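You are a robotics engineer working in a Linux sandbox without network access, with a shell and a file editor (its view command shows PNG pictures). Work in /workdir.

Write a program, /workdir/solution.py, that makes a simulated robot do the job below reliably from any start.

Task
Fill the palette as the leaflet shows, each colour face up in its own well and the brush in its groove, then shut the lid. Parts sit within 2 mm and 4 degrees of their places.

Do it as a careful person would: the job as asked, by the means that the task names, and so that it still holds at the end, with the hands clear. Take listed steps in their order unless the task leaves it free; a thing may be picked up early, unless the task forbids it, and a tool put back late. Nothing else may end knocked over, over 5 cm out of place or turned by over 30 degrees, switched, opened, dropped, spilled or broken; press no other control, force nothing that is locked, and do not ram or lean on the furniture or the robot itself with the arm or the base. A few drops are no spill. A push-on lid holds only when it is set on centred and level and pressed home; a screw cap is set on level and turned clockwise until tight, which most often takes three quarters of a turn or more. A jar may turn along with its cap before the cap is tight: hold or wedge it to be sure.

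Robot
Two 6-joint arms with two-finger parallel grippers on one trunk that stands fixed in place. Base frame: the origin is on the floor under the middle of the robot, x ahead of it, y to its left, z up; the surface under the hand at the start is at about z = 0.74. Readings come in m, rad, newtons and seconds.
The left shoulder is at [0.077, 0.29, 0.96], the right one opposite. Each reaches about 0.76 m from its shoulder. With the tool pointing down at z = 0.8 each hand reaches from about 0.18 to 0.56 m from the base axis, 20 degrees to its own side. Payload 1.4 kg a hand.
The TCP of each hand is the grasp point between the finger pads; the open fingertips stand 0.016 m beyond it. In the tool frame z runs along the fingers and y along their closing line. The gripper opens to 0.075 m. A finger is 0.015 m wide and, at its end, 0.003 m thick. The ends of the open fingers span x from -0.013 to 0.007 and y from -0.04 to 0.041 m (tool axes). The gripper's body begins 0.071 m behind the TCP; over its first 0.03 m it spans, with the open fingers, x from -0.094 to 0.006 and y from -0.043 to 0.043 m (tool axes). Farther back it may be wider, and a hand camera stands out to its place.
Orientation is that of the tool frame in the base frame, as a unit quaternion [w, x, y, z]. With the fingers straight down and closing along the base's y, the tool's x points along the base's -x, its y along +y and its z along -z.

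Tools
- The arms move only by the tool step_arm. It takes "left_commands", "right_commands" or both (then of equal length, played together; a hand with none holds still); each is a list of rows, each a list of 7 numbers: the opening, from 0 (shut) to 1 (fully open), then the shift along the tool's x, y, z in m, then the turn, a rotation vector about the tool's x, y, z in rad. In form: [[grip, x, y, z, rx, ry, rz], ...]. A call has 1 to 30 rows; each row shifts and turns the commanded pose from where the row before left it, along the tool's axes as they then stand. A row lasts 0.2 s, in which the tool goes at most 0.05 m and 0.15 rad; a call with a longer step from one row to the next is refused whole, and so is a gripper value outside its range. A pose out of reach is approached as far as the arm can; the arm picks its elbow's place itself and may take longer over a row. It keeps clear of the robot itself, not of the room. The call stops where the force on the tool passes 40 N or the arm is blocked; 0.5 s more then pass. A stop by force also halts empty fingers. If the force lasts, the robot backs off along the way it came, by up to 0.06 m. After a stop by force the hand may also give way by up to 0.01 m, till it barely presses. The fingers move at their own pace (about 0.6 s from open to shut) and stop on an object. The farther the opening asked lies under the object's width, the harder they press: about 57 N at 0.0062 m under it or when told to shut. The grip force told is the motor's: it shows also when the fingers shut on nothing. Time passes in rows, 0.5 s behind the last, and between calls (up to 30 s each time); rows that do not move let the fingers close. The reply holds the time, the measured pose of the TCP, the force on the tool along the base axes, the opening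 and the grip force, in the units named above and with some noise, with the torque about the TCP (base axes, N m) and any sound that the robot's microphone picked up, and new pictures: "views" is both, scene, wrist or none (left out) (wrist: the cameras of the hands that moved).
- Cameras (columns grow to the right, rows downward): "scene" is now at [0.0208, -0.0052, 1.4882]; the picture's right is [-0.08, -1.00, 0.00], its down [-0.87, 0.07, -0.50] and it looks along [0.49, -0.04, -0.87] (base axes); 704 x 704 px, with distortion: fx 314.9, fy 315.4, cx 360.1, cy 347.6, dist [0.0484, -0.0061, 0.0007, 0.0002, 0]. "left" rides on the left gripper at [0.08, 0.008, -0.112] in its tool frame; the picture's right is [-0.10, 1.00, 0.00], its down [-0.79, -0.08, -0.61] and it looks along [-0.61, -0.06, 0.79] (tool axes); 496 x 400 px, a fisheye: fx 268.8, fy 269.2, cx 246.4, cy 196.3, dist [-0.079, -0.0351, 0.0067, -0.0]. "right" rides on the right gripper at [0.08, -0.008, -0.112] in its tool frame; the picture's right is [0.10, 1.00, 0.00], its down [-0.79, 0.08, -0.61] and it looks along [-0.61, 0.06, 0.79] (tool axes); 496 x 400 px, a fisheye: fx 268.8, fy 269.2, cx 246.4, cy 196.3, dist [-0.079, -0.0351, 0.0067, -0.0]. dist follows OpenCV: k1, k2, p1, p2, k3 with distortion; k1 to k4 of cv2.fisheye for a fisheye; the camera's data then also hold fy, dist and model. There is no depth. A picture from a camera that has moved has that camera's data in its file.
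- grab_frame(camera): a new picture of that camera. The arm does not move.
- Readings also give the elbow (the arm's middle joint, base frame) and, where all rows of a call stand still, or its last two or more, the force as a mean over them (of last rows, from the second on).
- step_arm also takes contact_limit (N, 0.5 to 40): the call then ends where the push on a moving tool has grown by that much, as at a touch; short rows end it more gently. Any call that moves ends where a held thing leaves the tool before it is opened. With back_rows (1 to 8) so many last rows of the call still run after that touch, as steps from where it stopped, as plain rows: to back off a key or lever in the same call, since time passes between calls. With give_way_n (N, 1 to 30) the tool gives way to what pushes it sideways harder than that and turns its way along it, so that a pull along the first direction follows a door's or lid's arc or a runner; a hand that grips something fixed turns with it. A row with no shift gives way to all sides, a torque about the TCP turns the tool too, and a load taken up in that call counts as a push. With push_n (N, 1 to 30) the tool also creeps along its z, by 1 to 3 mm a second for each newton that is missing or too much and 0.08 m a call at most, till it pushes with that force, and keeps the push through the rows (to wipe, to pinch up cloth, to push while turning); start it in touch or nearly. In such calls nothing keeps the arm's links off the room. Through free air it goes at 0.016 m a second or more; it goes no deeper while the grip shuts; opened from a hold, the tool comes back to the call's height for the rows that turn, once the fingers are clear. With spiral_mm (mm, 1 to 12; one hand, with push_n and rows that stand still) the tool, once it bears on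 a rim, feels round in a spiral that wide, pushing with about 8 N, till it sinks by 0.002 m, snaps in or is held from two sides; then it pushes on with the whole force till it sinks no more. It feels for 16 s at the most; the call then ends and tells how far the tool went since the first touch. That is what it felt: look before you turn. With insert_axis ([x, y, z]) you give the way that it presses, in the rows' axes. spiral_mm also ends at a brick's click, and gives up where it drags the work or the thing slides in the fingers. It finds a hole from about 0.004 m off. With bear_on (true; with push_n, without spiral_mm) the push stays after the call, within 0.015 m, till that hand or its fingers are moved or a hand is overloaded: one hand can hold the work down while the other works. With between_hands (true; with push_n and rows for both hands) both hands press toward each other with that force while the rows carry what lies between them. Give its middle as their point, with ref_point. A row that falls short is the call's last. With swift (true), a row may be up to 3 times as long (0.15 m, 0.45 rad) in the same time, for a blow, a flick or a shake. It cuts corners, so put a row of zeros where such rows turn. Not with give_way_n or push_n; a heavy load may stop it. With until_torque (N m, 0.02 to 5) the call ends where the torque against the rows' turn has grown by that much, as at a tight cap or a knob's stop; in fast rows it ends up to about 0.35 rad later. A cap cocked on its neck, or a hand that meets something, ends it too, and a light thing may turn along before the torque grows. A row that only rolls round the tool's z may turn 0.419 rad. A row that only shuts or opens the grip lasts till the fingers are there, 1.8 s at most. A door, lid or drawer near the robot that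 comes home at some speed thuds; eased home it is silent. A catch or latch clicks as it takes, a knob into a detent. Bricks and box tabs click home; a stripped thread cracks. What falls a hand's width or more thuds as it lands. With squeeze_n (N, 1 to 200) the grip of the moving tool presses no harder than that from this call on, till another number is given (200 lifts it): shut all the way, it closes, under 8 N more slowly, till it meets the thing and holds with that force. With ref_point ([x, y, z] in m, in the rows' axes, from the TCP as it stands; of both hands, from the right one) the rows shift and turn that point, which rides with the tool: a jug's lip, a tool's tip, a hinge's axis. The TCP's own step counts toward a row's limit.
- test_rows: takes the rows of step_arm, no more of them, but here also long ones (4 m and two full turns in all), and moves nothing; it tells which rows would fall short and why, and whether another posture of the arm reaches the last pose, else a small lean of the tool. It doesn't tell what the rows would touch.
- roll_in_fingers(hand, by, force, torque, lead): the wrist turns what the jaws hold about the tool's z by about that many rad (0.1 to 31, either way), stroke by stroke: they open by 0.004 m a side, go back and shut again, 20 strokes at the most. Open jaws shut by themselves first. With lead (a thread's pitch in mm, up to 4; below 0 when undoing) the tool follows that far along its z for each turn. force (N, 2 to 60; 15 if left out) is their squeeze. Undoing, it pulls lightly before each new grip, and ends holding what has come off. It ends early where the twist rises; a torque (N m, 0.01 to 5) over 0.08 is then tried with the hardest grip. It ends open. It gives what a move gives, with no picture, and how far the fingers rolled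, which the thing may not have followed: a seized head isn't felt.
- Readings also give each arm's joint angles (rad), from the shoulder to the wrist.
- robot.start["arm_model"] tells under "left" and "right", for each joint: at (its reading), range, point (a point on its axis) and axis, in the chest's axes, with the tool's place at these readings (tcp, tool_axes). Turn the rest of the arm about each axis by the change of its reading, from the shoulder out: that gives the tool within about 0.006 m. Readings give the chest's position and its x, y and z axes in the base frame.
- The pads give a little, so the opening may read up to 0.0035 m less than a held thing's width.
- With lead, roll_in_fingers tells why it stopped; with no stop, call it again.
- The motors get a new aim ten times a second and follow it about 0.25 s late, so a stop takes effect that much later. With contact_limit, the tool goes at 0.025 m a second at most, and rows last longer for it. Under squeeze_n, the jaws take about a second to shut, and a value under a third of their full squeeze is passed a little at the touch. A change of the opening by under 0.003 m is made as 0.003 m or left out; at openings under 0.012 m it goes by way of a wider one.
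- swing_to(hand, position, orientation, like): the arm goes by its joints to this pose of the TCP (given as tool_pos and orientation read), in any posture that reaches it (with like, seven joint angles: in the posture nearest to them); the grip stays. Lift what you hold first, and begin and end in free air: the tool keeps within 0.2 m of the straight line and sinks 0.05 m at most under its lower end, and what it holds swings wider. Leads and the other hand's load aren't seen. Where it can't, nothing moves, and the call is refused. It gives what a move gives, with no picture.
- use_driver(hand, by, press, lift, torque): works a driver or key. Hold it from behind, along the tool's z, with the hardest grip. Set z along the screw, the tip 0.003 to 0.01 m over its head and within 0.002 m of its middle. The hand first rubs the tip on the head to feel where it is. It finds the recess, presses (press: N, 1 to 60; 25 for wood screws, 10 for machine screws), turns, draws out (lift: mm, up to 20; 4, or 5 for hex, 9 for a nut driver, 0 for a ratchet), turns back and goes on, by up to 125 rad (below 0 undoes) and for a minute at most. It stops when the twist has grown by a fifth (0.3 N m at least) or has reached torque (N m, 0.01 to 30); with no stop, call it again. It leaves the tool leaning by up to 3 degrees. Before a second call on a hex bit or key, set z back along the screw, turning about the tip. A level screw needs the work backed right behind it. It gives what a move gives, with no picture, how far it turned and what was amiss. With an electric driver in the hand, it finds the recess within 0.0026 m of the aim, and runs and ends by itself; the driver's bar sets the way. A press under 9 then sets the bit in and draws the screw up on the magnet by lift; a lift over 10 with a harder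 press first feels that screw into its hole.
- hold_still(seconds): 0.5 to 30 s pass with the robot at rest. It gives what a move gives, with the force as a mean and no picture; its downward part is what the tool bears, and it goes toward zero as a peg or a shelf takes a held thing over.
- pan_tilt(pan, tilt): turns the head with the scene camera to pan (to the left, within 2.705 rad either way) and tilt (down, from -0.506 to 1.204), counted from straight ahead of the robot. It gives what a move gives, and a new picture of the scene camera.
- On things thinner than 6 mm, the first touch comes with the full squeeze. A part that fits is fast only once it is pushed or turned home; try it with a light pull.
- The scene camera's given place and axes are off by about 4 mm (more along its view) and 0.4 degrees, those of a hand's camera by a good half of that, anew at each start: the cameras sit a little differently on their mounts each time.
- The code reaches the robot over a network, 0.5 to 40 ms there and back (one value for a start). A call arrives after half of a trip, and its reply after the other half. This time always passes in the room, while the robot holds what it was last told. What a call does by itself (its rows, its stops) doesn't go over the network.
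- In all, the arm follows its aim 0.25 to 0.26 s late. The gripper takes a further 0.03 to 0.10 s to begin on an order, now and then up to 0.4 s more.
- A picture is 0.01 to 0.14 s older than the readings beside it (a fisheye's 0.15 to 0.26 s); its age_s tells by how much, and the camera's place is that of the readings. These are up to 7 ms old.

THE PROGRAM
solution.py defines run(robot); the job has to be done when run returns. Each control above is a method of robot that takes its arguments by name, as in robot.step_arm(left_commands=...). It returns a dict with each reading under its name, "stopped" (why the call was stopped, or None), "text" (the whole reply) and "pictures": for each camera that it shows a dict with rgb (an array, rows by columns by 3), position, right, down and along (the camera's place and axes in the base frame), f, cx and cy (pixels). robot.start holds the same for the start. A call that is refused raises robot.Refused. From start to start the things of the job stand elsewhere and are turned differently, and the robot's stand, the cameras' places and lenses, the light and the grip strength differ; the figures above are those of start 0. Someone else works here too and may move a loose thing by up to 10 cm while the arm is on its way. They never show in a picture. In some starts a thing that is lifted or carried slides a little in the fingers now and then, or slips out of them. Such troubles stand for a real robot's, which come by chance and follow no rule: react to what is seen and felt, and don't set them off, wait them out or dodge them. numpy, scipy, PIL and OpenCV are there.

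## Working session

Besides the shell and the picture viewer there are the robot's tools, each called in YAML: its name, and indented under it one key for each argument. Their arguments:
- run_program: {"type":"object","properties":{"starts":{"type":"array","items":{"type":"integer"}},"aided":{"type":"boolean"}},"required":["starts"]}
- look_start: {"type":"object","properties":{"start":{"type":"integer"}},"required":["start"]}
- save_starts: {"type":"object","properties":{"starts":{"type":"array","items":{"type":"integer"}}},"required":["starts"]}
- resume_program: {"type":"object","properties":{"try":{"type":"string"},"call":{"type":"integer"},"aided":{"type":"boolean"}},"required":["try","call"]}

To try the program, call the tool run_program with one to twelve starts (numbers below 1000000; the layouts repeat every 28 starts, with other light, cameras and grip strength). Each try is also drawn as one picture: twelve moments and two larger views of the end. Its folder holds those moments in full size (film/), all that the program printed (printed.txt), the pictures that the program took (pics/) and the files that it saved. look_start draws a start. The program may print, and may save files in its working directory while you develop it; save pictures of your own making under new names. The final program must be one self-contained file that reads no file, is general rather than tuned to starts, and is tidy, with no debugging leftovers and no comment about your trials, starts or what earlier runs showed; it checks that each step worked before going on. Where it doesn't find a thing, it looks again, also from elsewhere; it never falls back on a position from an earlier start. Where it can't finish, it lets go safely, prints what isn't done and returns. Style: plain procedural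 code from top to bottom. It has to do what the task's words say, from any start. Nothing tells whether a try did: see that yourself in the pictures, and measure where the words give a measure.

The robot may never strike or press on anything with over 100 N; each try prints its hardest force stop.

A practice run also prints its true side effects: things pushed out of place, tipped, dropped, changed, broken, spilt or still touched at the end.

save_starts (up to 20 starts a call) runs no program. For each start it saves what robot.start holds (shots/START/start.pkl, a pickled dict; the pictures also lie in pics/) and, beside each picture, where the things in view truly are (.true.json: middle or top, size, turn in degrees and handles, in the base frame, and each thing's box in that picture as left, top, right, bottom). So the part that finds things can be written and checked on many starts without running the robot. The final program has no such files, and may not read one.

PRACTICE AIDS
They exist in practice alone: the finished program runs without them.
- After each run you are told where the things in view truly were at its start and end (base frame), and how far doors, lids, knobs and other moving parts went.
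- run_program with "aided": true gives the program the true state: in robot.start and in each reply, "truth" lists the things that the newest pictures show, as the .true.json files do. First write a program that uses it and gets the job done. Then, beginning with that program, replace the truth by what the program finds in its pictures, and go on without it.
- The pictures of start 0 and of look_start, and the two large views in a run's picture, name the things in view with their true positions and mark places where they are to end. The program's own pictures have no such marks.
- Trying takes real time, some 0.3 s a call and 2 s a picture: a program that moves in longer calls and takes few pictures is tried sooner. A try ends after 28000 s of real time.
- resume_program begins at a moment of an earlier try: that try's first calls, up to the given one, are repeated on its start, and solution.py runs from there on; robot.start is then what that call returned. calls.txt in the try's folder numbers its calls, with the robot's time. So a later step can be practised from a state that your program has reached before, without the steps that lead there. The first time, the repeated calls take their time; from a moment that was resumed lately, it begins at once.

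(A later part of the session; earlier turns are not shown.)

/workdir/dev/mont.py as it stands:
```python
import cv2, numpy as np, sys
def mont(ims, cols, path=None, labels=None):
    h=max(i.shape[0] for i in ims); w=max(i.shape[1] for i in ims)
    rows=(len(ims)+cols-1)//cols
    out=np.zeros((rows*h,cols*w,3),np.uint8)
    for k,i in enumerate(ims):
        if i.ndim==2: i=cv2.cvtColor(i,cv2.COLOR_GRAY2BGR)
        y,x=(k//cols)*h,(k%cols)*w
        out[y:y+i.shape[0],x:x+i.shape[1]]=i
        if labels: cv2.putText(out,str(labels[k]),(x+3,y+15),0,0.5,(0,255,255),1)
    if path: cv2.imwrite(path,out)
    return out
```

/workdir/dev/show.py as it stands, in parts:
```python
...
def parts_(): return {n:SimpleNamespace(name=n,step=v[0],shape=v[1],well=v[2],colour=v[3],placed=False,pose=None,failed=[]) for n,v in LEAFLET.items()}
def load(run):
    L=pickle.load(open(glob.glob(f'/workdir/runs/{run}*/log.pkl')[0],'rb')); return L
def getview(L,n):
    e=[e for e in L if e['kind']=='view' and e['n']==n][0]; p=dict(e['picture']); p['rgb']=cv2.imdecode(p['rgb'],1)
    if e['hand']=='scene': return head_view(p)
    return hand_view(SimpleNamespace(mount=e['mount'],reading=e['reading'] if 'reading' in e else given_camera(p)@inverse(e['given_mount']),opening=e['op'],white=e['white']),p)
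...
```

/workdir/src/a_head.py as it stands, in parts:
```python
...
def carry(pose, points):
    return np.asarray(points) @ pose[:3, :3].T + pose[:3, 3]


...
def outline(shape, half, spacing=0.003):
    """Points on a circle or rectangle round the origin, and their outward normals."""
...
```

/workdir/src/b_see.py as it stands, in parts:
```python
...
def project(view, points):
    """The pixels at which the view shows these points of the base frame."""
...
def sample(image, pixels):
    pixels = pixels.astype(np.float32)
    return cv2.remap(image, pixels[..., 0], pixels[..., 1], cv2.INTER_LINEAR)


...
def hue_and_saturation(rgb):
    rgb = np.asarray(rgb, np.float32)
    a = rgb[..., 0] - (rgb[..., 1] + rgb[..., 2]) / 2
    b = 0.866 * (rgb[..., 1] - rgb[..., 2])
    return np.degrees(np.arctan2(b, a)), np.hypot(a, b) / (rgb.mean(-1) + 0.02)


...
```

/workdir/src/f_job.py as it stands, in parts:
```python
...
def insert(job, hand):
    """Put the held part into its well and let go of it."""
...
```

```bash
cd /workdir && ls runs/019_start44 runs/019_start44/film | head -40; cat runs/019_start44/dev.txt | tail -60 | cut -c1-260; cat dev/show.py; cat dev/t12.py
```

```text
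runs/019_start44:
calls.txt
dev.txt
film
film.png
log.pkl
pics
printed.txt
solution.py

runs/019_start44/film:
00_0s.png
01_42s.png
02_88s.png
03_150s.png
04_237s.png
05_353s.png
06_486s.png
07_565s.png
08_668s.png
09_823s.png
10_1012s.png
11_1139s.png
#142 == cream left turn 0.0 lean 5  [6.2 1.3 4.1]
#143 spot cream 0.71
#143 skew [25.89 -2.12 -1.49 | 3.4 -1.5 -4.6] aim [ 0.3  -0.12  0.79 -1.57  0.09  0.  ]
#145 touch [-0.66 -1.56 0.69 | -0.6 0.3 -0.2] F 2.8 cmd [ 0.3 -0.3 -5.5]
#146 round [ 0.2 -0.9  0.3] [4, 8]
#147 shut 0.0289 [0.28 -0.04 -0.44 | 0.3 0.7 -0.7] range -2.3
#148 case skew [-4.22 -13.27 -4.83 | 0.5 -4.5 -2.1] 0.78 aim [0.51 0.08 0.79 0.12 0.26 0.11] cost 4.1
#151 hover (0.08, 0.11) [1.91 3.56 5.35 | 6.0 -4.6 0.3] tip 8.2 range -3.4 share 0.68 room 10 F -1.1 [5, 2, 6]
#151       (2.3 2.4 0.4|-0 -1 0) (0.7 0.4 0.2|-1 -2 1) (-0.7 -2.1 0.8|-2 -2 0) (-1.6 -2.2 -0.4|-4 -4 1) (-1.5 -3.1 1.7|-6 -6 -1) P(-1.6 -2.9 1.2|-6 -6 -4) L(-0.8 -1.1 -2.5|-7 -8 -3) (-1.2 -1.6 -4.4|-7 -7 -4)
#152 case share 0.57
#152 case share 0.58
#153 case skew [-5.77 -15.05 -5.29 | 0.4 -4.4 -2.4] 0.77 aim [0.51 0.08 0.79 0.1  0.25 0.13] cost 4.0
#155 hover (0.08, 0.11) [2.54 2.64 5.94 | 6.9 -3.6 0.0] tip 8.7 range -3.0 share 0.69 room 11 F 0.0 [3, 3, 4]
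#155       (3.9 2.2 0.6|-1 1 1) (1.0 1.0 0.3|-1 0 1) (-0.6 -1.5 0.9|-2 0 1) (-2.5 -1.4 0.5|-2 -2 1) (-2.9 -2.8 0.6|-4 -4 -0) P(-2.8 -3.7 0.8|-5 -3 -5) L(-2.4 -3.0 -4.8|-5 -3 -3) (-2.1 -3.2 -4.9|-5 -3 -5)
#156 case share 0.57
#156 case share 0.57
#157 case skew [-6.00 -14.70 -4.83 | 0.4 -4.4 -2.6] 0.76 aim [0.51 0.08 0.79 0.11 0.26 0.14] cost 4.1
#159 hover (0.08, 0.11) [3.36 3.12 4.74 | 6.5 -3.2 0.2] tip 7.5 range -3.2 share 0.68 room 11 F -0.2 [6, 3, 4]
#159       (2.0 2.4 1.5|3 -0 4) (0.3 1.5 1.8|2 -2 3) (1.1 -3.9 3.8|-1 1 0) (-2.4 -3.6 0.1|0 -2 2) (-2.4 -4.3 1.8|-2 -4 -0) P(-2.6 -4.1 -0.6|-3 -4 -4) L(-1.6 -3.0 -4.4|-4 -5 -4) (-1.6 -2.7 -4.8|-4 -5 -4)
#160 case share 0.59
#160 case share 0.59
#160 set down at [0.294 0.208] [0.29 0.21 0.74 1.05 0.11 0.02]
#162 head cream 1.04 [0.289 0.214]
#162 == cream left turn 0.0 lean 5  [7.1 2.9 4.1]
#163 spot cream 0.97
#163 skew [-2.38 -8.22 -0.07 | -1.2 -3.0 -0.1] aim [0.28 0.22 0.79 1.05 0.09 0.  ]
#165 touch [1.04 0.93 -4.30 | -0.2 -0.3 -0.1] F 6.2 cmd [-1.3  0.7 -5.2]
#166 round [-1.  -0.3 -1.1] [4, 3]
#167 round [-0.6 -0.4 -0.1] [3, 2]
#168 shut 0.0289 [0.33 -0.67 0.81 | -1.3 0.3 -1.0] range -4.0
#169 case skew [-4.58 -13.58 -5.12 | 0.3 -4.3 -2.3] 0.78 aim [0.51 0.08 0.79 0.12 0.25 0.14] cost 4.3
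#173 hover (0.08, 0.11) [1.55 2.24 4.34 | 6.3 -4.2 0.6] tip 5.6 range -1.0 share 0.67 room 11 F -0.3 [8, 2, 2]
#173       (3.6 1.8 1.4|-2 2 -2) (1.4 -0.1 1.3|-2 2 -2) (1.8 -1.0 1.4|-5 0 -3) (-2.7 -3.1 -0.0|-3 -0 -2) (-3.5 -3.9 0.3|-5 -2 -2) P(-3.8 -4.1 -0.3|-5 -2 -5) L(-3.0 -1.6 -4.1|-5 -4 -4) (-3.0 -2.7 -3.7|-5 -3 -6)
#174 case share 0.56
#174 case share 0.55
#175 case skew [-5.81 -15.04 -5.11 | 0.5 -4.6 -2.5] 0.77 aim [0.51 0.08 0.79 0.11 0.25 0.15] cost 4.2
#178 hover (0.08, 0.11) [3.56 2.99 4.80 | 6.7 -4.1 0.7] tip 5.5 range -0.6 share 0.68 room 10 F -0.7 [4, 4, 3]
#178       (5.1 1.6 3.5|0 -1 -1) (2.6 -0.7 1.8|0 -1 -0) (1.2 -2.4 0.9|-1 -2 -0) (-0.4 -2.6 0.6|-2 -5 -0) (-1.6 -3.1 1.3|-3 -7 -2) P(-1.8 -2.8 0.6|-3 -7 -4) L(-2.1 -1.5 -3.2|-3 -8 -3) (-2.0 -1.7 -3.2|-3 -8 -5)
#179 down [-0.72 -1.02 -3.84 | -0.3 -1.6 -0.4] tip -1.3 range 0.9 share 0.61 room 11 F 1.5 TRUTH [-1. -1.  1.] tilt 3
#180 seated? cream 1.00 [0.23 -0.08 -1.61 | -1.0 -1.0 0.3] pinned [-0.78 -0.2 ] TRUTH [-1. -1. -1.] tilt 0
#181 head brush 0.83 [ 0.414 -0.156]
#181 == brush right turn 0.0 lean 5  [3.3 3.  0. ]
#182 spot brush 0.94
#182 skew [-1.04 -4.97 3.63 | 0.0 5.7 1.7] aim [ 0.41 -0.16  0.8   1.7   0.09  0.  ]
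#184 round [ 1.  -2.1  1.6] [6, 10]
#185 round [-0.5 -0.7  0.4] [10, 1]
#186 shut 0.0085 [0.37 -0.11 0.02 | -0.2 -0.6 0.2] range -0.4
#187 case skew [-8.15 2.00 2.69 | 4.4 -1.1 1.5] 0.75 aim [0.43 0.03 0.79 0.17 0.13 0.06] cost 0.3
#189 hover (0.04, 0) [4.10 -0.50 6.55 | 0.0 -2.3 0.6] tip 11.3 range 0.2 share 0.71 room 85 F -0.1 [1, 3, 6]
#189       (3.5 0.6 1.9|-3 -2 -7) (4.0 0.7 1.1|-6 -2 -6) (3.2 1.0 0.1|-8 -2 -6) (-0.4 0.5 -1.0|-8 -2 -5) (-1.0 0.9 -0.5|-10 -2 -5) P(-0.9 0.7 -1.7|-10 -2 -10) L(-2.0 1.2 -2.3|-9 -3 -12) (-2.0 1.2 -2.3|-9 -3 -12)
#190 down [-0.26 -1.10 2.51 | -0.6 0.7 0.4] tip 2.7 range -4.0 share 0.77 room 82 F 2.5 TRUTH [-2. -1.  2.] tilt 14
#191 case skew [-8.60 2.28 3.69 | 3.9 -1.2 1.4] 0.75 aim [0.43 0.03 0.78 0.18 0.11 0.07] cost 0.3
#194 hover (0.04, 0) [2.23 0.90 5.26 | -0.1 -2.0 0.3] tip 6.3 range -0.5 share 0.77 room 82 F -0.7 [4, 4, 1]
#194       (3.4 -0.2 2.5|-1 -2 -8) (3.2 0.6 1.4|-3 -3 -8) (2.7 1.3 1.3|-6 -4 -8) (2.2 2.0 1.9|-8 -4 -9) (1.3 2.1 1.4|-10 -4 -9) P(1.1 2.1 0.9|-10 -4 -11) L(2.0 1.1 0.7|-11 -4 -14) (2.0 1.1 0.7|-11 -4 -14)
#195 down [2.54 -0.14 -1.39 | -0.5 1.1 0.2] tip 2.5 range 2.2 share 0.73 room 81 F 2.8 TRUTH [ 1. -1.  2.] tilt 14
#196 seated? brush 0.96 [-1.06 -0.37 5.84 | -0.0 -1.3 0.2] pinned [2.12 0.09] TRUTH [ 1. -1.  2.] tilt 15
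#197 case at [0.425 0.064] 9.0
#197 lid left 0 [ 0.4   0.21  0.85 -0.33  0.35  0.  ]
#197    ! 1130.8 left None ['heard: click']
#197 pressed [-1.7  1.9 10.7] heard: click
import pickle,json,time,sys,glob
sys.path.insert(0,'/workdir/dev')
from mont import mont
exec('\n'.join(open(f).read() for f in sorted(glob.glob('/workdir/src/*.py'))))
np.set_printoptions(suppress=True,linewidth=200)
def parts_(): return {n:SimpleNamespace(name=n,step=v[0],shape=v[1],well=v[2],colour=v[3],placed=False,pose=None,failed=[]) for n,v in LEAFLET.items()}
def load(run):
    L=pickle.load(open(glob.glob(f'/workdir/runs/{run}*/log.pkl')[0],'rb')); return L
def getview(L,n):
    e=[e for e in L if e['kind']=='view' and e['n']==n][0]; p=dict(e['picture']); p['rgb']=cv2.imdecode(p['rgb'],1)
    if e['hand']=='scene': return head_view(p)
    return hand_view(SimpleNamespace(mount=e['mount'],reading=e['reading'] if 'reading' in e else given_camera(p)@inverse(e['given_mount']),opening=e['op'],white=e['white']),p)
def draw(L,n,zoom=2,crop=None,over=True):
    v=getview(L,n); im=cv2.resize(v.picture['rgb'][...,::-1],None,fx=zoom,fy=zoom,interpolation=cv2.INTER_CUBIC); P=parts_()
    def dots(pts,c):
        for u in project(v,pts):
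            if np.abs(u).max()<3000: cv2.circle(im,tuple(np.round(((u+.5)*zoom-.5)*8).astype(int)),6,c,-1,shift=3)
    if over:
      for e in L:
        if e.get('n')==n and e['kind']=='case':
            for p in P.values(): dots(carry(e['pose'],outline(p.shape,p.shape.well)[0]+[*p.well,0]),(0,255,0))
            dots(carry(e['pose'],outline(OBLONG,CASE_HALF,.005)[0]),(0,255,0))
        if e.get('n')==n and e['kind']=='part':
            s=P[e['name']].shape; dots(carry(e['pose'],outline(s,s.face)[0]),(255,255,0))
    if crop:
        c=project(v,carry(v.tool,[TIP]))[0]; x,y=int((c[0]-crop[0])*zoom),int((c[1]-crop[1])*zoom); im=im[max(y,0):y+2*crop[1]*zoom,max(x,0):x+2*crop[0]*zoom]
    return im
if __name__=='__main__':
    L=load(sys.argv[1]); ns=eval(sys.argv[2]); z=int(sys.argv[3]) if len(sys.argv)>3 else 1; crop=eval(sys.argv[4]) if len(sys.argv)>4 else None
    ims=[draw(L,n,z,crop,len(sys.argv)<6) for n in ns]
    mont(ims,min(len(ims),max(1,2000//ims[0].shape[1])),'/workdir/view/a.png',list(ns))
import sys; sys.path.insert(0,'dev')
from show import *
ims=[];lab=[]
for run,ns in (('019_start29',[225,227,233]),('019_start51',[248,250,255,267,277,286]),('019_start44',[196])):
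    L=load(run)
    for n in ns:
        v=getview(L,n); P=parts_()
        for p in P.values(): p.placed=True
        c=[e for e in L if e.get('n')==n and e['kind']=='case'][-1]['pose']
        seat=c@seat_of(P['brush']); eye=carry(inverse(seat),v.camera[:3,3])
        if eye[0]>0: seat=seat@flat_frame(0,0,0,np.pi); eye=carry(inverse(seat),v.camera[:3,3])
        tow=unit(eye*[0,1,1]); bes=np.cross([1,0,0],tow)
        xs=np.arange(-.08,.08,.0001); ys=np.arange(-.008,.008,.0001)
        X,Y=np.meshgrid(xs,ys); H=np.sqrt(np.maximum(.0048**2-Y**2,0))
        pts=X[...,None]*[1,0,0]+Y[...,None]*bes+H[...,None]*tow
        im=sample(v.rgb,project(v,carry(seat,pts.reshape(-1,3))).reshape(*X.shape,2))
        im=np.clip(im[...,::-1]**.7*220,0,255).astype(np.uint8).copy()
        for x in (-70,-58,-47,47,58,70): cv2.line(im,(800+x*10,0),(800+x*10,25),(0,255,0),1)
        ims.append(im); lab.append('%d %s'%(n,(eye*1000).round()))
mont(ims,1,'view/a.png',lab)
```

View /workdir/start0/pics/000_scene.png

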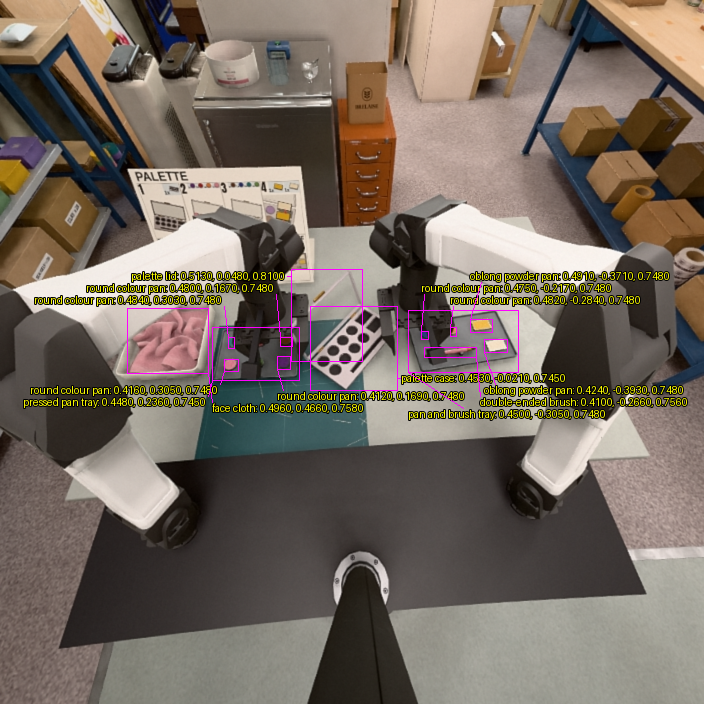

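```bash
cd /workdir && cat dev/ins.py; python dev/ins.py bad 019 | cut -c1-330 | head -50; python - <<'E'
import json,glob
s=set()
for f in glob.glob('shots/*/pics/*scene*.true.json')+glob.glob('shots/*/*scene*.true.json'):
    t=json.load(open(f)); t=t['things'] if isinstance(t,dict) else t
    for x in t:
        if 'pan' in x['name'] and 'tray' not in x['name'] or 'ended' in x['name']: s.add((x['name'],x.get('tilt'),x['centre'][2]))
print(s)
E
```

```text
import sys,re,glob
for f in sorted(sum([glob.glob(f'/workdir/runs/{r}*/dev.txt') for r in sys.argv[2:]],[])):
    L=open(f).read().split('\n'); name=''
    for i,l in enumerate(L):
        if ' == ' in l: name=' '.join(l.split()[2:4]+l.split()[7:8])
        if ' down [' in l:
            t=re.search(r'TRUTH \[(.*?)\]',l); z=float(t.group(1).split()[2]) if t else 0; lat=max(abs(float(x)) for x in t.group(1).split()[:2]) if t else 0
            bad=(z>=4 or lat>3) and 'brush' not in name
            if sys.argv[1]=='all' or (sys.argv[1]=='bad')==bad:
                h=[x for x in L[:i] if ' hover' in x][-1]
                print(f.split('/')[-2][4:],name,'BAD' if bad else 'ok',re.sub(r' range.*room \d+','',h[:130])); print('   ',L[i-1].split(None,1)[1]); print('   ',re.sub(r' range.*room \d+','',l))
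start25 red right 30 BAD #49 hover (0, 0.17) [-0.60 2.50 4.65 | 9.1 0.2 -0.1] tip 5.5 F 0.4 [8, 3, 4]
    (-0.3 2.6 1.0|0 0 1) (0.9 1.4 1.9|-1 -1 -0) (2.9 -0.8 3.3|-3 -2 -2) (3.0 -1.2 3.3|-3 -5 -3) (4.1 -6.3 3.9|-4 -3 -3) P(4.0 -6.3 3.7|-4 -3 -5) L(4.6 -8.2 1.0|-4 -1 -5) (4.6 -8.2 1.0|-4 -1 -5)
    #50 down [4.27 -9.14 1.46 | -0.5 -0.4 -0.5] tip 4.6 F 1.5 TRUTH [9. 6. 4.] tilt 1
start25 pink left 5 BAD #75 hover (0, 0.17) [0.34 2.89 3.55 | 10.0 0.1 0.6] tip 4.1 F -0.1 [1, 4, 2]
    (0.0 1.9 1.1|-1 2 0) (-0.5 -0.3 -1.0|-1 1 2) (-0.3 -1.6 0.3|-1 -1 2) (-0.5 -3.7 0.7|-0 -2 2) (-1.4 -8.1 0.6|0 -0 1) P(-1.1 -8.4 -0.4|0 0 -4) L(-0.8 -6.8 -0.8|-0 -1 -7) (-0.8 -6.8 -0.8|-0 -1 -7)
    #76 down [-0.94 -6.76 -1.83 | 0.2 0.6 0.5] tip 1.2 F 0.8 TRUTH [-7. -2.  4.] tilt 1
start25 brown right 20 BAD #98 hover (0, 0.17) [-1.09 2.84 4.16 | 10.2 0.5 0.3] tip 6.1 F 1.2 [8, 3, 3]
    (-0.5 3.1 1.6|-1 -1 -1) (-0.6 1.0 -0.9|-1 -2 2) (1.2 -1.9 1.7|-3 -2 -0) (1.1 -2.3 1.3|-3 -5 -1) (1.3 -3.4 2.2|-3 -6 -3) P(1.2 -3.4 1.8|-3 -6 -5) L(1.2 -3.7 -0.5|-3 -6 -5) (1.2 -3.7 -0.5|-3 -6 -5)
    #99 down [1.03 -2.09 -0.08 | 0.7 0.3 0.4] tip 4.5 F 0.7 TRUTH [ 3. -1.  4.] tilt 1
start29 pink left 5 BAD #53 hover (0, 0.17) [0.25 3.50 6.13 | 11.7 -0.1 -0.2] tip 8.0 F -0.1 [6, 4, 3]
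    (-0.9 3.0 1.6|-1 -0 -1) (-0.5 -0.5 -1.4|-1 0 2) (-0.6 -0.6 -1.2|-1 -3 3) (0.1 -1.3 -0.7|-2 -5 3) (0.4 -4.2 0.7|-2 -5 2) P(0.2 -4.8 -0.0|-2 -4 -5) L(-2.1 -4.5 -0.9|1 -4 -7) (-2.1 -4.5 -0.9|1 -4 -7)
    #54 down [-4.62 -3.87 -1.49 | -0.4 1.3 0.6] tip 3.0 F 2.3 TRUTH [-7.  2.  4.] tilt 0
start29 pink left 5 BAD #57 hover (0, 0.17) [-0.38 3.13 5.47 | 10.5 -0.4 -0.1] tip 8.0 F 0.4 [2, 5, 4]
    (0.5 3.6 1.1|-0 0 -1) (0.4 1.0 -1.1|-0 -0 2) (-0.6 -0.6 -1.7|1 -2 3) (0.0 -1.6 -1.1|0 -4 4) (0.5 -2.9 0.9|-0 -5 2) P(0.5 -3.8 0.5|0 -4 -5) L(1.3 -3.8 0.1|-1 -4 -8) (1.3 -3.8 0.1|-1 -4 -8)
    #58 down [-1.15 -2.47 -1.23 | -2.1 -0.5 0.4] tip 3.2 F 0.9 TRUTH [-2. -2.  4.] tilt 2
start29 pink left 5 BAD #68 hover (0.19, 0) [2.41 0.27 5.57 | 0.4 -10.8 0.1] tip 6.5 F -0.5 [4, 9, 3]
    (3.1 0.4 0.9|1 0 -2) (0.8 0.2 0.2|0 0 -1) (-1.0 -0.3 -0.7|-1 1 0) (-3.3 1.1 0.1|-2 -1 -0) (-3.6 1.0 -0.0|-4 -0 -0) P(-3.6 0.9 -1.1|-4 -0 -5) L(-4.6 3.6 -0.5|-3 -3 -9) (-4.6 3.6 -0.5|-3 -3 -9)
    #69 down [-4.30 4.02 -0.38 | -0.3 1.5 -0.3] tip 0.4 F 3.2 TRUTH [-1.  5.  4.] tilt 2
start29 pink left 5 BAD #72 hover (0, 0.17) [-0.98 3.19 6.09 | 10.1 0.4 0.2] tip 4.4 F 1.3 [5, 4, 3]
    (0.5 3.4 1.1|-0 -0 -1) (-0.6 3.1 -0.5|1 -3 0) (-1.9 1.7 0.1|2 -4 1) (-2.7 0.1 1.3|3 -5 -1) (-1.9 -0.6 1.5|2 -8 -2) P(-0.9 -0.4 1.0|1 -8 -4) L(-1.2 -3.8 -0.7|1 -4 -6) (-1.2 -3.8 -0.7|1 -4 -6)
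    #73 down [-3.43 -3.19 -1.48 | -1.1 1.8 0.4] tip -0.3 F 1.2 TRUTH [-6. -0.  4.] tilt 2
start29 pink left 5 BAD #76 hover (0, 0.17) [-0.00 3.06 5.02 | 9.6 0.2 0.1] tip 3.5 F 0.3 [2, 4, 5]
    (-0.2 2.3 1.3|-1 -0 -2) (-0.4 2.9 0.3|-0 -4 -1) (-2.3 1.5 -0.8|1 -5 0) (-2.1 0.5 0.7|1 -7 -1) (-1.7 -1.3 1.4|1 -8 -2) P(-1.8 -1.3 1.1|1 -8 -6) L(-1.8 -3.6 -0.4|1 -6 -8) (-1.8 -3.6 -0.4|1 -6 -8)
    #77 down [-3.86 -2.73 -1.56 | -0.3 0.6 0.4] tip -0.4 F 1.5 TRUTH [-6.  1.  4.] tilt 1
start29 teal left 0 BAD #125 hover (0.19, 0) [1.71 0.21 5.34 | -1.9 -10.3 -0.1] tip 9.1 F -0.2 [4, 2, 3]
    (2.8 -0.4 0.8|1 1 4) (1.9 1.3 3.4|-1 -1 2) (-0.8 -2.5 -0.6|-1 3 4) (-3.7 -0.9 0.3|-1 1 3) (-5.9 -1.1 0.3|-2 2 3) P(-6.2 -0.6 -0.1|-2 1 -5) L(-7.0 2.7 -0.1|-1 -2 -8) (-7.0 2.7 -0.1|-1 -2 -8)
    #126 down [-7.08 2.68 -0.63 | -1.1 2.7 0.1] tip 3.6 F 2.8 TRUTH [-7.  5.  5.] tilt 5
start29 yellow right 0 BAD #152 hover (0.08, 0.11) [2.21 3.56 5.65 | 6.4 -5.0 -0.1] tip 8.7 F 0.0 [4, 2, 1]
    (3.1 2.0 1.5|1 1 0) (2.3 0.2 2.1|-1 0 -1) (0.6 -4.2 2.4|-1 2 -2) (-2.9 -5.3 1.4|-1 1 -1) (-3.8 -9.3 1.5|-2 2 -3) P(-4.5 -9.9 1.1|-1 3 -5) L(-4.2 -10.1 -1.2|-2 3 -5) (-4.2 -10.1 -1.2|-2 3 -5)
    #153 down [-2.19 -9.50 -1.48 | -0.5 -0.2 0.4] tip 3.0 F 2.2 TRUTH [4. 8. 4.] tilt 1
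start44 purple left 5 BAD #17 hover (-0.17, 0) [-3.99 0.02 5.57 | -1.1 8.7 0.1] tip 8.8 F 0.1 [2, 5, 1]
    (-3.6 -0.0 1.5|1 1 0) (-0.1 1.6 2.5|1 -0 -1) (3.5 2.6 2.0|-0 -1 -2) (4.2 2.1 2.5|2 -1 -3) (9.5 2.9 2.8|0 -2 -3) P(9.2 2.6 2.3|0 -2 -4) L(8.5 4.5 0.9|1 -3 -6) (8.5 4.5 0.9|1 -3 -6)
    #18 down [7.40 2.72 0.79 | -0.8 0.8 -0.7] tip 4.3 F 1.8 TRUTH [ 4. -8.  5.] tilt 3
start44 purple left 5 BAD #22 hover (-0.17, 0) [-2.64 0.49 4.75 | 0.7 9.3 -0.2] tip 7.7 F -0.1 [4, 2, 3]
    (-2.4 1.2 0.0|-1 -1 -1) (1.2 1.5 1.0|-1 -2 -1) (2.8 3.0 1.4|0 -3 -2) (3.9 2.3 1.2|2 -2 -2) (7.6 1.3 1.8|1 -1 -3) P(7.7 1.4 1.5|1 -2 -5) L(5.7 4.3 0.4|3 -4 -6) (5.7 4.3 0.4|3 -4 -6)
    #23 down [3.88 3.23 0.48 | 1.6 0.2 -0.3] tip 4.2 F 2.1 TRUTH [ 4. -5.  4.] tilt 2
start44 red left 5 BAD #37 hover (-0.17, 0) [-3.10 1.13 6.61 | 0.3 10.5 0.2] tip 8.7 F 0.7 [4, 4, 2]
    (-3.6 0.5 1.1|1 -0 -1) (-0.1 2.9 1.2|1 -3 -1) (2.7 3.2 1.6|1 -3 -2) (3.7 2.0 1.7|3 -2 -2) (7.6 1.5 1.8|2 -2 -3) P(7.8 1.5 1.6|2 -2 -5) L(7.2 3.7 0.6|2 -4 -7) (7.2 3.7 0.6|2 -4 -7)
    #38 down [5.96 1.82 -0.46 | 0.1 -0.3 -0.9] tip 2.1 F 1.9 TRUTH [ 3. -6.  4.] tilt 2
start51 brown right 0 BAD #81 hover (0.19, 0) [2.09 0.49 5.91 | 1.0 -10.8 -0.0] tip 9.5 F 0.0 [2, 3, 2]
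    (2.4 0.1 1.5|0 -1 4) (1.0 -0.2 1.6|-1 -1 4) (-2.5 -1.6 3.2|-1 0 1) (-3.2 -0.1 1.6|-3 -1 1) (-9.2 -1.4 2.5|-0 0 -1) P(-8.7 -2.4 2.1|-0 1 -5) L(-8.5 -3.2 1.3|-1 2 -7) (-8.5 -3.2 1.3|-1 2 -7)
    #82 down [-10.30 -3.23 -0.03 | 0.3 -0.8 -0.1] tip 4.1 F 1.8 TRUTH [10.  2.  4.] tilt 1
{('oblong powder pan', 0, 0.748), ('round colour pan', 0, 0.748), ('double-ended brush', 15, 0.756)}
```

```bash
cd /workdir && python dev/ins.py ok 019 | cut -c1-330 | head -36
```

```text
start25 purple right 30 ok #27 hover (0, 0.17) [-0.17 2.63 5.39 | 9.3 0.8 -0.4] tip 6.6 F -0.5 [6, 4, 3]
    (0.4 2.5 0.5|-1 2 2) (0.6 1.3 0.9|-1 0 2) (2.0 -0.9 3.1|-2 -1 -1) (-1.1 -2.9 -0.2|1 -2 1) (-0.8 -4.8 0.4|1 -3 -0) P(-0.9 -4.9 -0.1|1 -3 -5) L(-0.7 -4.1 -3.1|1 -3 -5) (-0.7 -4.1 -3.1|1 -3 -5)
    #28 down [-0.84 -0.59 -1.91 | 0.8 0.9 0.1] tip 0.7 F 2.9 TRUTH [0. 0. 1.] tilt 1
start25 red right 30 ok #53 hover (0, 0.17) [0.09 3.10 6.07 | 9.9 -0.4 0.1] tip 6.8 F 0.6 [6, 4, 3]
    (-0.1 3.0 0.9|-3 -1 -3) (-0.8 1.7 0.2|-2 -3 -3) (-1.0 -0.5 0.1|-2 -4 -2) (-1.2 -0.5 -1.2|-1 -7 -1) (-0.7 -1.1 -0.2|-2 -9 -2) P(-1.0 -0.9 -1.4|-1 -9 -6) L(-0.9 -2.7 -3.2|-1 -7 -8) (-0.9 -2.7 -3.2|-1 -7 -8)
    #54 down [-1.32 -0.43 -2.42 | -0.3 -2.3 0.5] tip 0.7 F 2.0 TRUTH [1. 0. 0.] tilt 3
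start25 orange right 30 ok #64 hover (0, 0.17) [-0.15 3.44 4.24 | 9.4 0.9 0.4] tip 4.9 F -0.7 [7, 4, 6]
    (0.6 3.1 2.0|-2 0 2) (-1.0 -0.1 -0.5|-1 0 4) (0.3 -2.1 1.7|-2 -1 2) (-0.3 -3.2 0.6|-2 -3 3) (-0.4 -3.7 0.5|-1 -5 2) P(-0.4 -3.6 0.1|-1 -5 -5) L(-0.6 -3.2 -2.6|-1 -5 -5) (-0.6 -3.2 -2.6|-1 -5 -5)
    #65 down [-0.86 -0.88 -1.92 | 0.8 -0.1 1.1] tip 0.8 F 1.0 TRUTH [ 1. -0.  1.] tilt 1
start25 pink left 5 ok #80 hover (-0.17, 0) [-2.53 0.56 5.87 | 0.5 10.1 -0.1] tip 7.9 F 0.4 [7, 1, 3]
    (-3.1 0.2 1.4|-3 -1 -3) (-1.5 -0.6 -0.4|-1 -0 -1) (0.6 0.5 0.3|-0 -2 -2) (2.9 0.4 -1.0|0 -2 -0) (5.1 0.5 -0.6|1 -2 -1) P(5.2 0.4 -1.1|1 -1 -7) L(3.4 0.5 -2.5|2 -1 -9) (3.4 0.5 -2.5|2 -1 -9)
    #81 down [1.89 -0.12 -2.67 | 0.4 1.1 -0.0] tip -0.0 F 2.7 TRUTH [-0. -2.  2.] tilt 2
start25 brown right 20 ok #102 hover (0, 0.17) [-0.99 2.60 5.05 | 10.5 -0.8 -0.0] tip 6.9 F 0.5 [1, 3, 6]
    (0.2 3.1 1.4|-3 -0 -2) (-0.6 1.2 -0.6|-2 -1 -1) (0.4 -0.4 0.6|-3 -3 -1) (0.2 -2.7 -0.1|-3 -4 -1) (0.8 -3.5 -0.0|-3 -6 -1) P(0.6 -3.3 -1.0|-3 -6 -6) L(0.8 -3.2 -3.5|-3 -6 -6) (0.8 -3.2 -3.5|-3 -6 -6)
    #103 down [0.50 -0.40 -3.48 | 0.2 0.4 0.3] tip 1.0 F 1.1 TRUTH [ 1. -0.  1.] tilt 0
start25 blue right 20 ok #114 hover (0, 0.17) [-0.27 3.09 6.61 | 10.1 -0.4 0.1] tip 8.0 F 0.3 [5, 4, 1]
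    (-0.5 2.1 0.7|-2 2 -0) (0.3 1.3 1.7|-2 -0 -1) (0.4 -0.8 0.5|-2 -1 -1) (0.0 -1.8 -1.2|-2 -3 1) (0.6 -2.6 0.3|-3 -5 -0) P(0.3 -2.5 -1.5|-2 -5 -4) L(0.1 -1.9 -3.8|-2 -6 -5) (0.1 -1.9 -3.8|-2 -6 -5)
    #115 down [-0.31 -0.49 -3.56 | 0.2 0.9 0.7] tip 0.6 F 0.9 TRUTH [ 0. -0. -1.] tilt 1
start29 purple left 30 ok #16 hover (0, -0.17) [-0.26 -2.03 5.86 | -9.8 -0.8 0.0] tip 6.6 F -0.2 [3, 4, 2]
    (-0.5 -2.7 1.0|-0 -0 -3) (-0.7 -1.5 -0.7|-0 2 -1) (0.6 -0.1 -0.1|-1 3 -1) (1.1 1.3 -1.0|-2 4 0) (0.6 1.7 -0.6|-1 7 0) P(0.8 1.6 -1.9|-1 7 -7) L(-0.4 0.7 0.6|-0 7 -12) (-0.4 0.7 0.6|-0 7 -12)
    #17 down [0.68 -0.15 0.74 | 0.7 -4.0 -0.6] tip 2.5 F 3.3 TRUTH [0. 3. 3.] tilt 7
start29 purple left 30 ok #20 hover (0.19, 0) [2.78 -0.59 6.33 | -0.3 -10.1 -0.1] tip 8.1 F 0.3 [4, 6, 2]
    (2.4 0.3 0.4|0 0 -2) (1.3 -0.7 0.4|-1 1 -2) (0.9 -1.5 1.0|-4 2 -3) (-1.4 -2.2 0.2|-5 3 -2) (-3.5 -1.5 -0.4|-5 2 -2) P(-3.5 -1.3 -1.3|-5 2 -6) L(-4.2 -0.4 -0.9|-4 1 -10) (-4.2 -0.4 -0.9|-4 1 -10)
    #21 down [-2.28 -0.75 -1.08 | 0.5 0.7 0.3] tip 0.7 F 1.2 TRUTH [ 1. -1.  1.] tilt 2
start29 red left 30 ok #31 hover (0, 0.17) [-0.93 2.93 6.03 | 9.5 0.3 -0.2] tip 7.3 F 0.3 [7, 4, 2]
    (-0.0 2.9 1.2|-0 -0 -2) (0.3 0.8 -0.0|-0 -1 -1) (0.0 -1.1 0.5|-0 -2 -1) (-0.5 -2.7 0.3|0 -3 -1) (-0.6 -3.0 0.5|0 -6 -2) P(-0.6 -2.9 0.3|0 -6 -5) L(0.2 -1.4 -4.9|-0 -7 -3) (0.0 -1.9 -4.8|0 -7 -6)
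    #32 down [-0.62 -0.32 -2.69 | -0.2 -2.3 0.2] tip 0.8 F 4.1 TRUTH [ 1. -0.  0.] tilt 3
start29 orange right 30 ok #42 hover (0, 0.17) [0.43 2.83 6.25 | 9.6 -0.2 -0.3] tip 7.2 F -0.7 [10, 2, 1]
    (-0.6 2.8 0.9|-1 0 -2) (0.1 1.7 -0.5|-2 -2 -1) (0.5 -1.4 -0.9|-2 -2 0) (0.7 -1.8 -0.4|-2 -4 0) (0.5 -2.2 -0.4|-2 -7 0) P(0.5 -2.0 -1.5|-2 -7 -6) L(1.2 -3.0 -4.8|-3 -6 -6) (1.2 -3.0 -4.8|-3 -6 -6)
    #43 down [0.70 -0.68 -3.47 | -0.1 -0.4 0.1] tip -0.1 F 0.9 TRUTH [-0. -0.  0.] tilt 1
start29 pink left 5 ok #87 hover (0, 0.17) [-0.77 3.25 6.77 | 10.5 2.3 0.3] tip 8.2 F 1.0 [7, 4, 3]
    (-0.6 3.2 1.0|0 -0 -1) (-0.4 2.0 -0.2|0 -2 -0) (-0.2 -1.2 -1.8|0 -2 2) (-0.3 -1.4 -1.3|0 -4 2) (-0.2 -2.2 1.1|0 -6 1) P(-0.2 -2.3 -0.6|0 -6 -6) L(0.6 -2.3 -2.1|-0 -6 -7) (0.6 -2.3 -2.1|-0 -6 -7)
    #88 down [-0.23 -0.87 -2.60 | -2.0 -0.1 0.2] tip 0.5 F 2.1 TRUTH [0. 1. 0.] tilt 2
start29 brown left 20 ok #98 hover (0, 0.17) [0.09 3.14 6.14 | 9.0 -0.1 -0.5] tip 7.1 F 0.9 [4, 4, 3]
    (-0.2 3.4 1.3|0 0 -1) (0.3 2.8 0.9|-0 -2 -1) (1.3 -0.4 -1.2|-1 -2 1) (1.3 -0.7 -1.1|-1 -5 2) (1.4 -1.3 -0.9|-1 -7 2) P(1.6 -1.0 -1.9|-1 -7 -5) L(1.2 -2.2 -2.1|-1 -6 -8) (1.2 -2.2 -2.1|-1 -6 -8)
    #99 down [0.46 -0.32 -2.70 | 0.0 0.9 0.7] tip 0.6 F 1.7 TRUTH [ 1. -1.  1.] tilt 1
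```

```bash
cd /workdir && cat dev/t10.py; cat dev/t4.py; grep -h "LOW SHARE" runs/019*/dev.txt | awk '{print $4}' | sort | uniq -c; grep -h -A3 "== teal" runs/019_start25/dev.txt | cut -c1-150 | head -30
```

```text
import sys; sys.path.insert(0,'dev')
import show
from show import *
orig=show.colour_signal
for run in sys.argv[1:]:
  L=load(run); P=parts_(); p=P['cream']; prev=None
  es=[e for e in L if e['kind']=='part' and e['name']=='cream']
  for e in es:
    v=getview(L,e['n']); held=abs(v.opening-.0285)<.003 or abs(v.opening-.0465)<.003
    if not held: prev=None; guess=e['pose']
    else:
        if prev is None: prev=inverse(v.tool)@e['pose']
        guess=v.tool@prev
    out=[]
    for mode in (0,1):
        show.colour_signal=orig if mode==0 else (lambda part:None)
        for r in ((5,3,1.5,1.5),(12,8,5,3,1.5,1.5)):
            q,s=fit_part(v,p,guess,r); q=on_ray(v,q,guess[:3,3]); d=inverse(guess)@q
            out.append('%.2f %4.1f %4.1f'%(s,np.linalg.norm(d[:3,3])*1000,np.degrees(Rotation.from_matrix(d[:3,:3]).magnitude())))
    print(run[-7:],e['n'],'H' if held else ' ',' | '.join(out))
import sys; sys.path.insert(0,'dev')
from show import *
names=['pink','orange','red','purple','green','teal','blue','brown','cream','yellow','brush']
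def world(s):
    d=pickle.load(open(f'shots/{s}/start.pkl','rb')); t=json.load(open(f'shots/{s}/pics/000_scene.true.json'))['things']
    c=[x for x in t if x['name']=='palette case'][0]; T=dict(zip(names,[x for x in t if x['name'].endswith((' pan','d brush'))]))
    job=SimpleNamespace(hands=[new_hand(d,'left',1),new_hand(d,'right',-1)],case=SimpleNamespace(pose=flat_frame(*c['centre'][:2],.751,np.radians(c['yaw'])),lid=LID_OPEN),parts=list(parts_().values()))
    for h in job.hands: h.case=job.case
    job.scene=head_view(d['pictures']['scene']); job.scene.rgb=np.ones_like(job.scene.rgb)
    for p in job.parts: p.pose=flat_frame(*T[p.name]['centre'][:2],TABLE_Z+p.shape.lying,np.radians(T[p.name]['yaw']))
    return job
def route(h,job,a,b,pts):
    h.held=len(pts)!=len(hull_points(0)); t0=time.time(); r=find_route(h,job.case,a,b,pts); TT.append(time.time()-t0)
    return 'X' if r is None else ('^' if r[:,2].max()>max(a[2],b[2])+.03 else '-')
TT=[]
if __name__=='__main__':
  print(' '*3,' '.join('%-20s'%k for k in LEAFLET))
  for s in (eval(sys.argv[1]) if len(sys.argv)>1 else range(28)):
    job=world(s); out=[]; t0=time.time(); TT.clear()
    for p in job.parts:
        pre=''
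        for k in range(2):
            r=plan_transfer(job,p)
            if r is None: break
            h,g,stop=r; pk=np.array([0.25,0.45*h.side,0.93,0.5*h.side,0,0]); op=g.width+.014
            pose=best_taking(job,h,p,g)[1]@g.tool
            a=aim_of(h,stand_off(h,job.case,pose,op,.045)); rs=route(h,job,pk,a,hull_points(op))
            a=aim_of(h,stand_off(h,job.case,pose,g.width,CARRY_HEIGHT))
            pts=np.vstack([hull_points(g.width),carry(inverse(g.tool),body_points(p.shape))])
            if not stop: break
            p.pose=flat_frame(.3,-0.05,.7475,0); p.failed=[]
            b=aim_of(h,shifted(best_taking(job,h,p,g)[1]@g.tool,CARRY_HEIGHT*UP)); rs+=route(h,job,a,b,pts)
            pre=h.name[0]+rs+'>'
        if r is None: out.append('%-20s'%(pre+'NONE')); continue
        c,e=best_entry(h,p,g); P=(job.case.pose@dipped(p,g,e,(0,0,.0075))@g.tool)[None]
        b=aim_of(h,stand_off(h,job.case,P[0],g.width,CARRY_HEIGHT-.004)); rs+=route(h,job,a,b,pts)+route(h,job,b,pk,hull_points(op))
        out.append('%-20s'%(pre+'%s%s%d %2.0f r%.0f s%.0f'%(h.name[0].upper(),rs,p.shape.dips.index(e[1]),np.degrees(np.arccos(-P[0,2,2])),1000*lid_room(job.case,P,hull_points(g.width+.004))[0],1000*spare_reach(h,P)[0])))
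    print('%2d '%s,*out,'%.1f %.1f'%(time.time()-t0,max(TT)),flush=True)
      1 blue
     13 cream
#117 == teal left turn 0.0 lean 20  [1.4 0.  0.8]
#118 spot teal 0.94
#118 skew [2.90 0.99 -5.77 | -0.7 2.2 0.0] aim [ 0.5   0.3   0.79 -0.    0.35  0.  ]
#120 touch [-1.40 0.50 1.77 | 0.3 -0.1 0.0] F 2.6 cmd [-1.2  0.9 -7.2]
--
#137 == teal left turn 0.0 lean 20  [1.4 0.  0.8]
#138 spot teal 0.92
#138 skew [-9.19 10.41 -6.34 | -1.7 1.9 -0.0] aim [ 0.29 -0.09  0.79 -1.22  0.35  0.  ]
#140 touch [-2.25 0.44 1.55 | -0.2 0.0 0.0] F 8.1 cmd [-0.5 -0.3 -6.7]
--
#152 == teal left turn 0.0 lean 20  [1.6 0.  0.8]
#153 spot teal 0.45
#153 skew [0.67 13.16 -8.80 | -0.1 2.5 0.0] aim [ 0.32 -0.    0.79 -0.52  0.35  0.  ]
#155 touch [-2.47 -0.26 2.20 | -0.1 0.3 -0.0] F 9.8 cmd [ 0.2 -0.7 -6.8]
--
#169 == teal left turn 0.0 lean 20  [1.5 0.  0.8]
#170 spot teal 0.96
#170 skew [-13.01 0.50 -5.50 | -2.4 0.3 0.0] aim [ 0.3  -0.09  0.79 -1.92  0.35  0.  ]
#172 touch [-0.80 0.34 0.43 | -0.3 0.0 -0.0] F 7.4 cmd [-0.1  0.  -6.6]
--
#184 == teal right turn 0.0 lean 20  [1.7 0.  0.8]
#185 spot teal 0.31
#186 head teal 0.63 [ 0.305 -0.007]
#186 == teal right turn 0.0 lean 20  [2.  0.1 0.8]
#187 spot teal 0.31
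```

```bash
cd /workdir && cat > dev/t13.py <<'E'
import sys; sys.path.insert(0,'dev')
from show import *
import collections
lv=collections.defaultdict(list)
for run in ('019_start25','019_start29','019_start44','019_start51'):
    L=load(run); P=parts_(); lines=open(glob.glob(f'runs/{run}*/dev.txt')[0]).read().split('\n')
    ns={int(l.split()[0][1:]) for l in lines if ' spot ' in l and 'case' not in l}
    seen=set()
    for e in L:
        if e['kind']=='part' and e['n'] in ns and e['n'] not in seen and e['name']!='brush':
            seen.add(e['n']); v=getview(L,e['n']); p=P[e['name']]
            a=sample(v.rgb,project(v,carry(e['pose'],outline(p.shape,np.multiply(p.shape.face,.6))[0]))[None])[0]
            b=sample(v.rgb,project(v,carry(e['pose'],outline(p.shape,np.add(p.shape.face,.007))[0]))[None])[0]
            lv[e['name']].append('%.2f'%(np.median(a.mean(1))/np.mean(p.colour)))
            if e['name']=='teal': print(run,e['n'],np.median(a,0).round(2),np.median(b,0).round(2),np.round(hue_and_saturation(np.median(a,0)),2),np.round(hue_and_saturation(np.median(b,0)),2))
for k in lv: print(k,*lv[k])
E
python dev/t13.py; python dev/show.py 019_start25 "[153,185]" 1
```

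```text
019_start25 118 [0.21 0.65 0.72] [0.45 0.48 0.53] [-173.43    0.87] [-138.35    0.12]
019_start25 138 [0.12 0.54 0.6 ] [0.7  0.71 0.73] [-173.63    1.04] [-144.8     0.03]
019_start25 153 [0.11 0.53 0.59] [0.26 0.39 0.43] [-173.66    1.04] [-165.03    0.39]
019_start25 170 [0.08 0.45 0.51] [0.56 0.57 0.58] [-173.48    1.08] [-159.96    0.03]
019_start29 116 [0.22 0.68 0.74] [0.56 0.57 0.6 ] [-174.23    0.87] [-127.73    0.05]
019_start44 93 [0.13 0.63 0.68] [0.47 0.48 0.5 ] [-175.23    1.07] [-125.11    0.05]
019_start51 100 [0.2  0.69 0.74] [0.58 0.59 0.63] [-174.69    0.93] [-133.41    0.07]
purple 0.69 0.59 0.72 0.66 0.57 0.73 1.02 1.25
red 0.99 0.75 0.70 0.70 0.69 0.96
orange 0.84 1.04 0.96 0.78
pink 0.93 0.84 0.73 0.97 0.74 0.95
brown 0.94 0.64 0.88 0.81 0.80 1.20
blue 0.90 0.92 0.90 1.06 0.72
teal 0.85 0.67 0.67 0.56 0.88 0.78 0.87
green 0.92 0.72 0.83
yellow 0.95 0.97 0.65 0.82 0.96 0.62 1.08 1.04 0.76
cream 0.93 0.97 0.96 0.82 1.10 0.83 0.97 1.13 0.92 0.97
```

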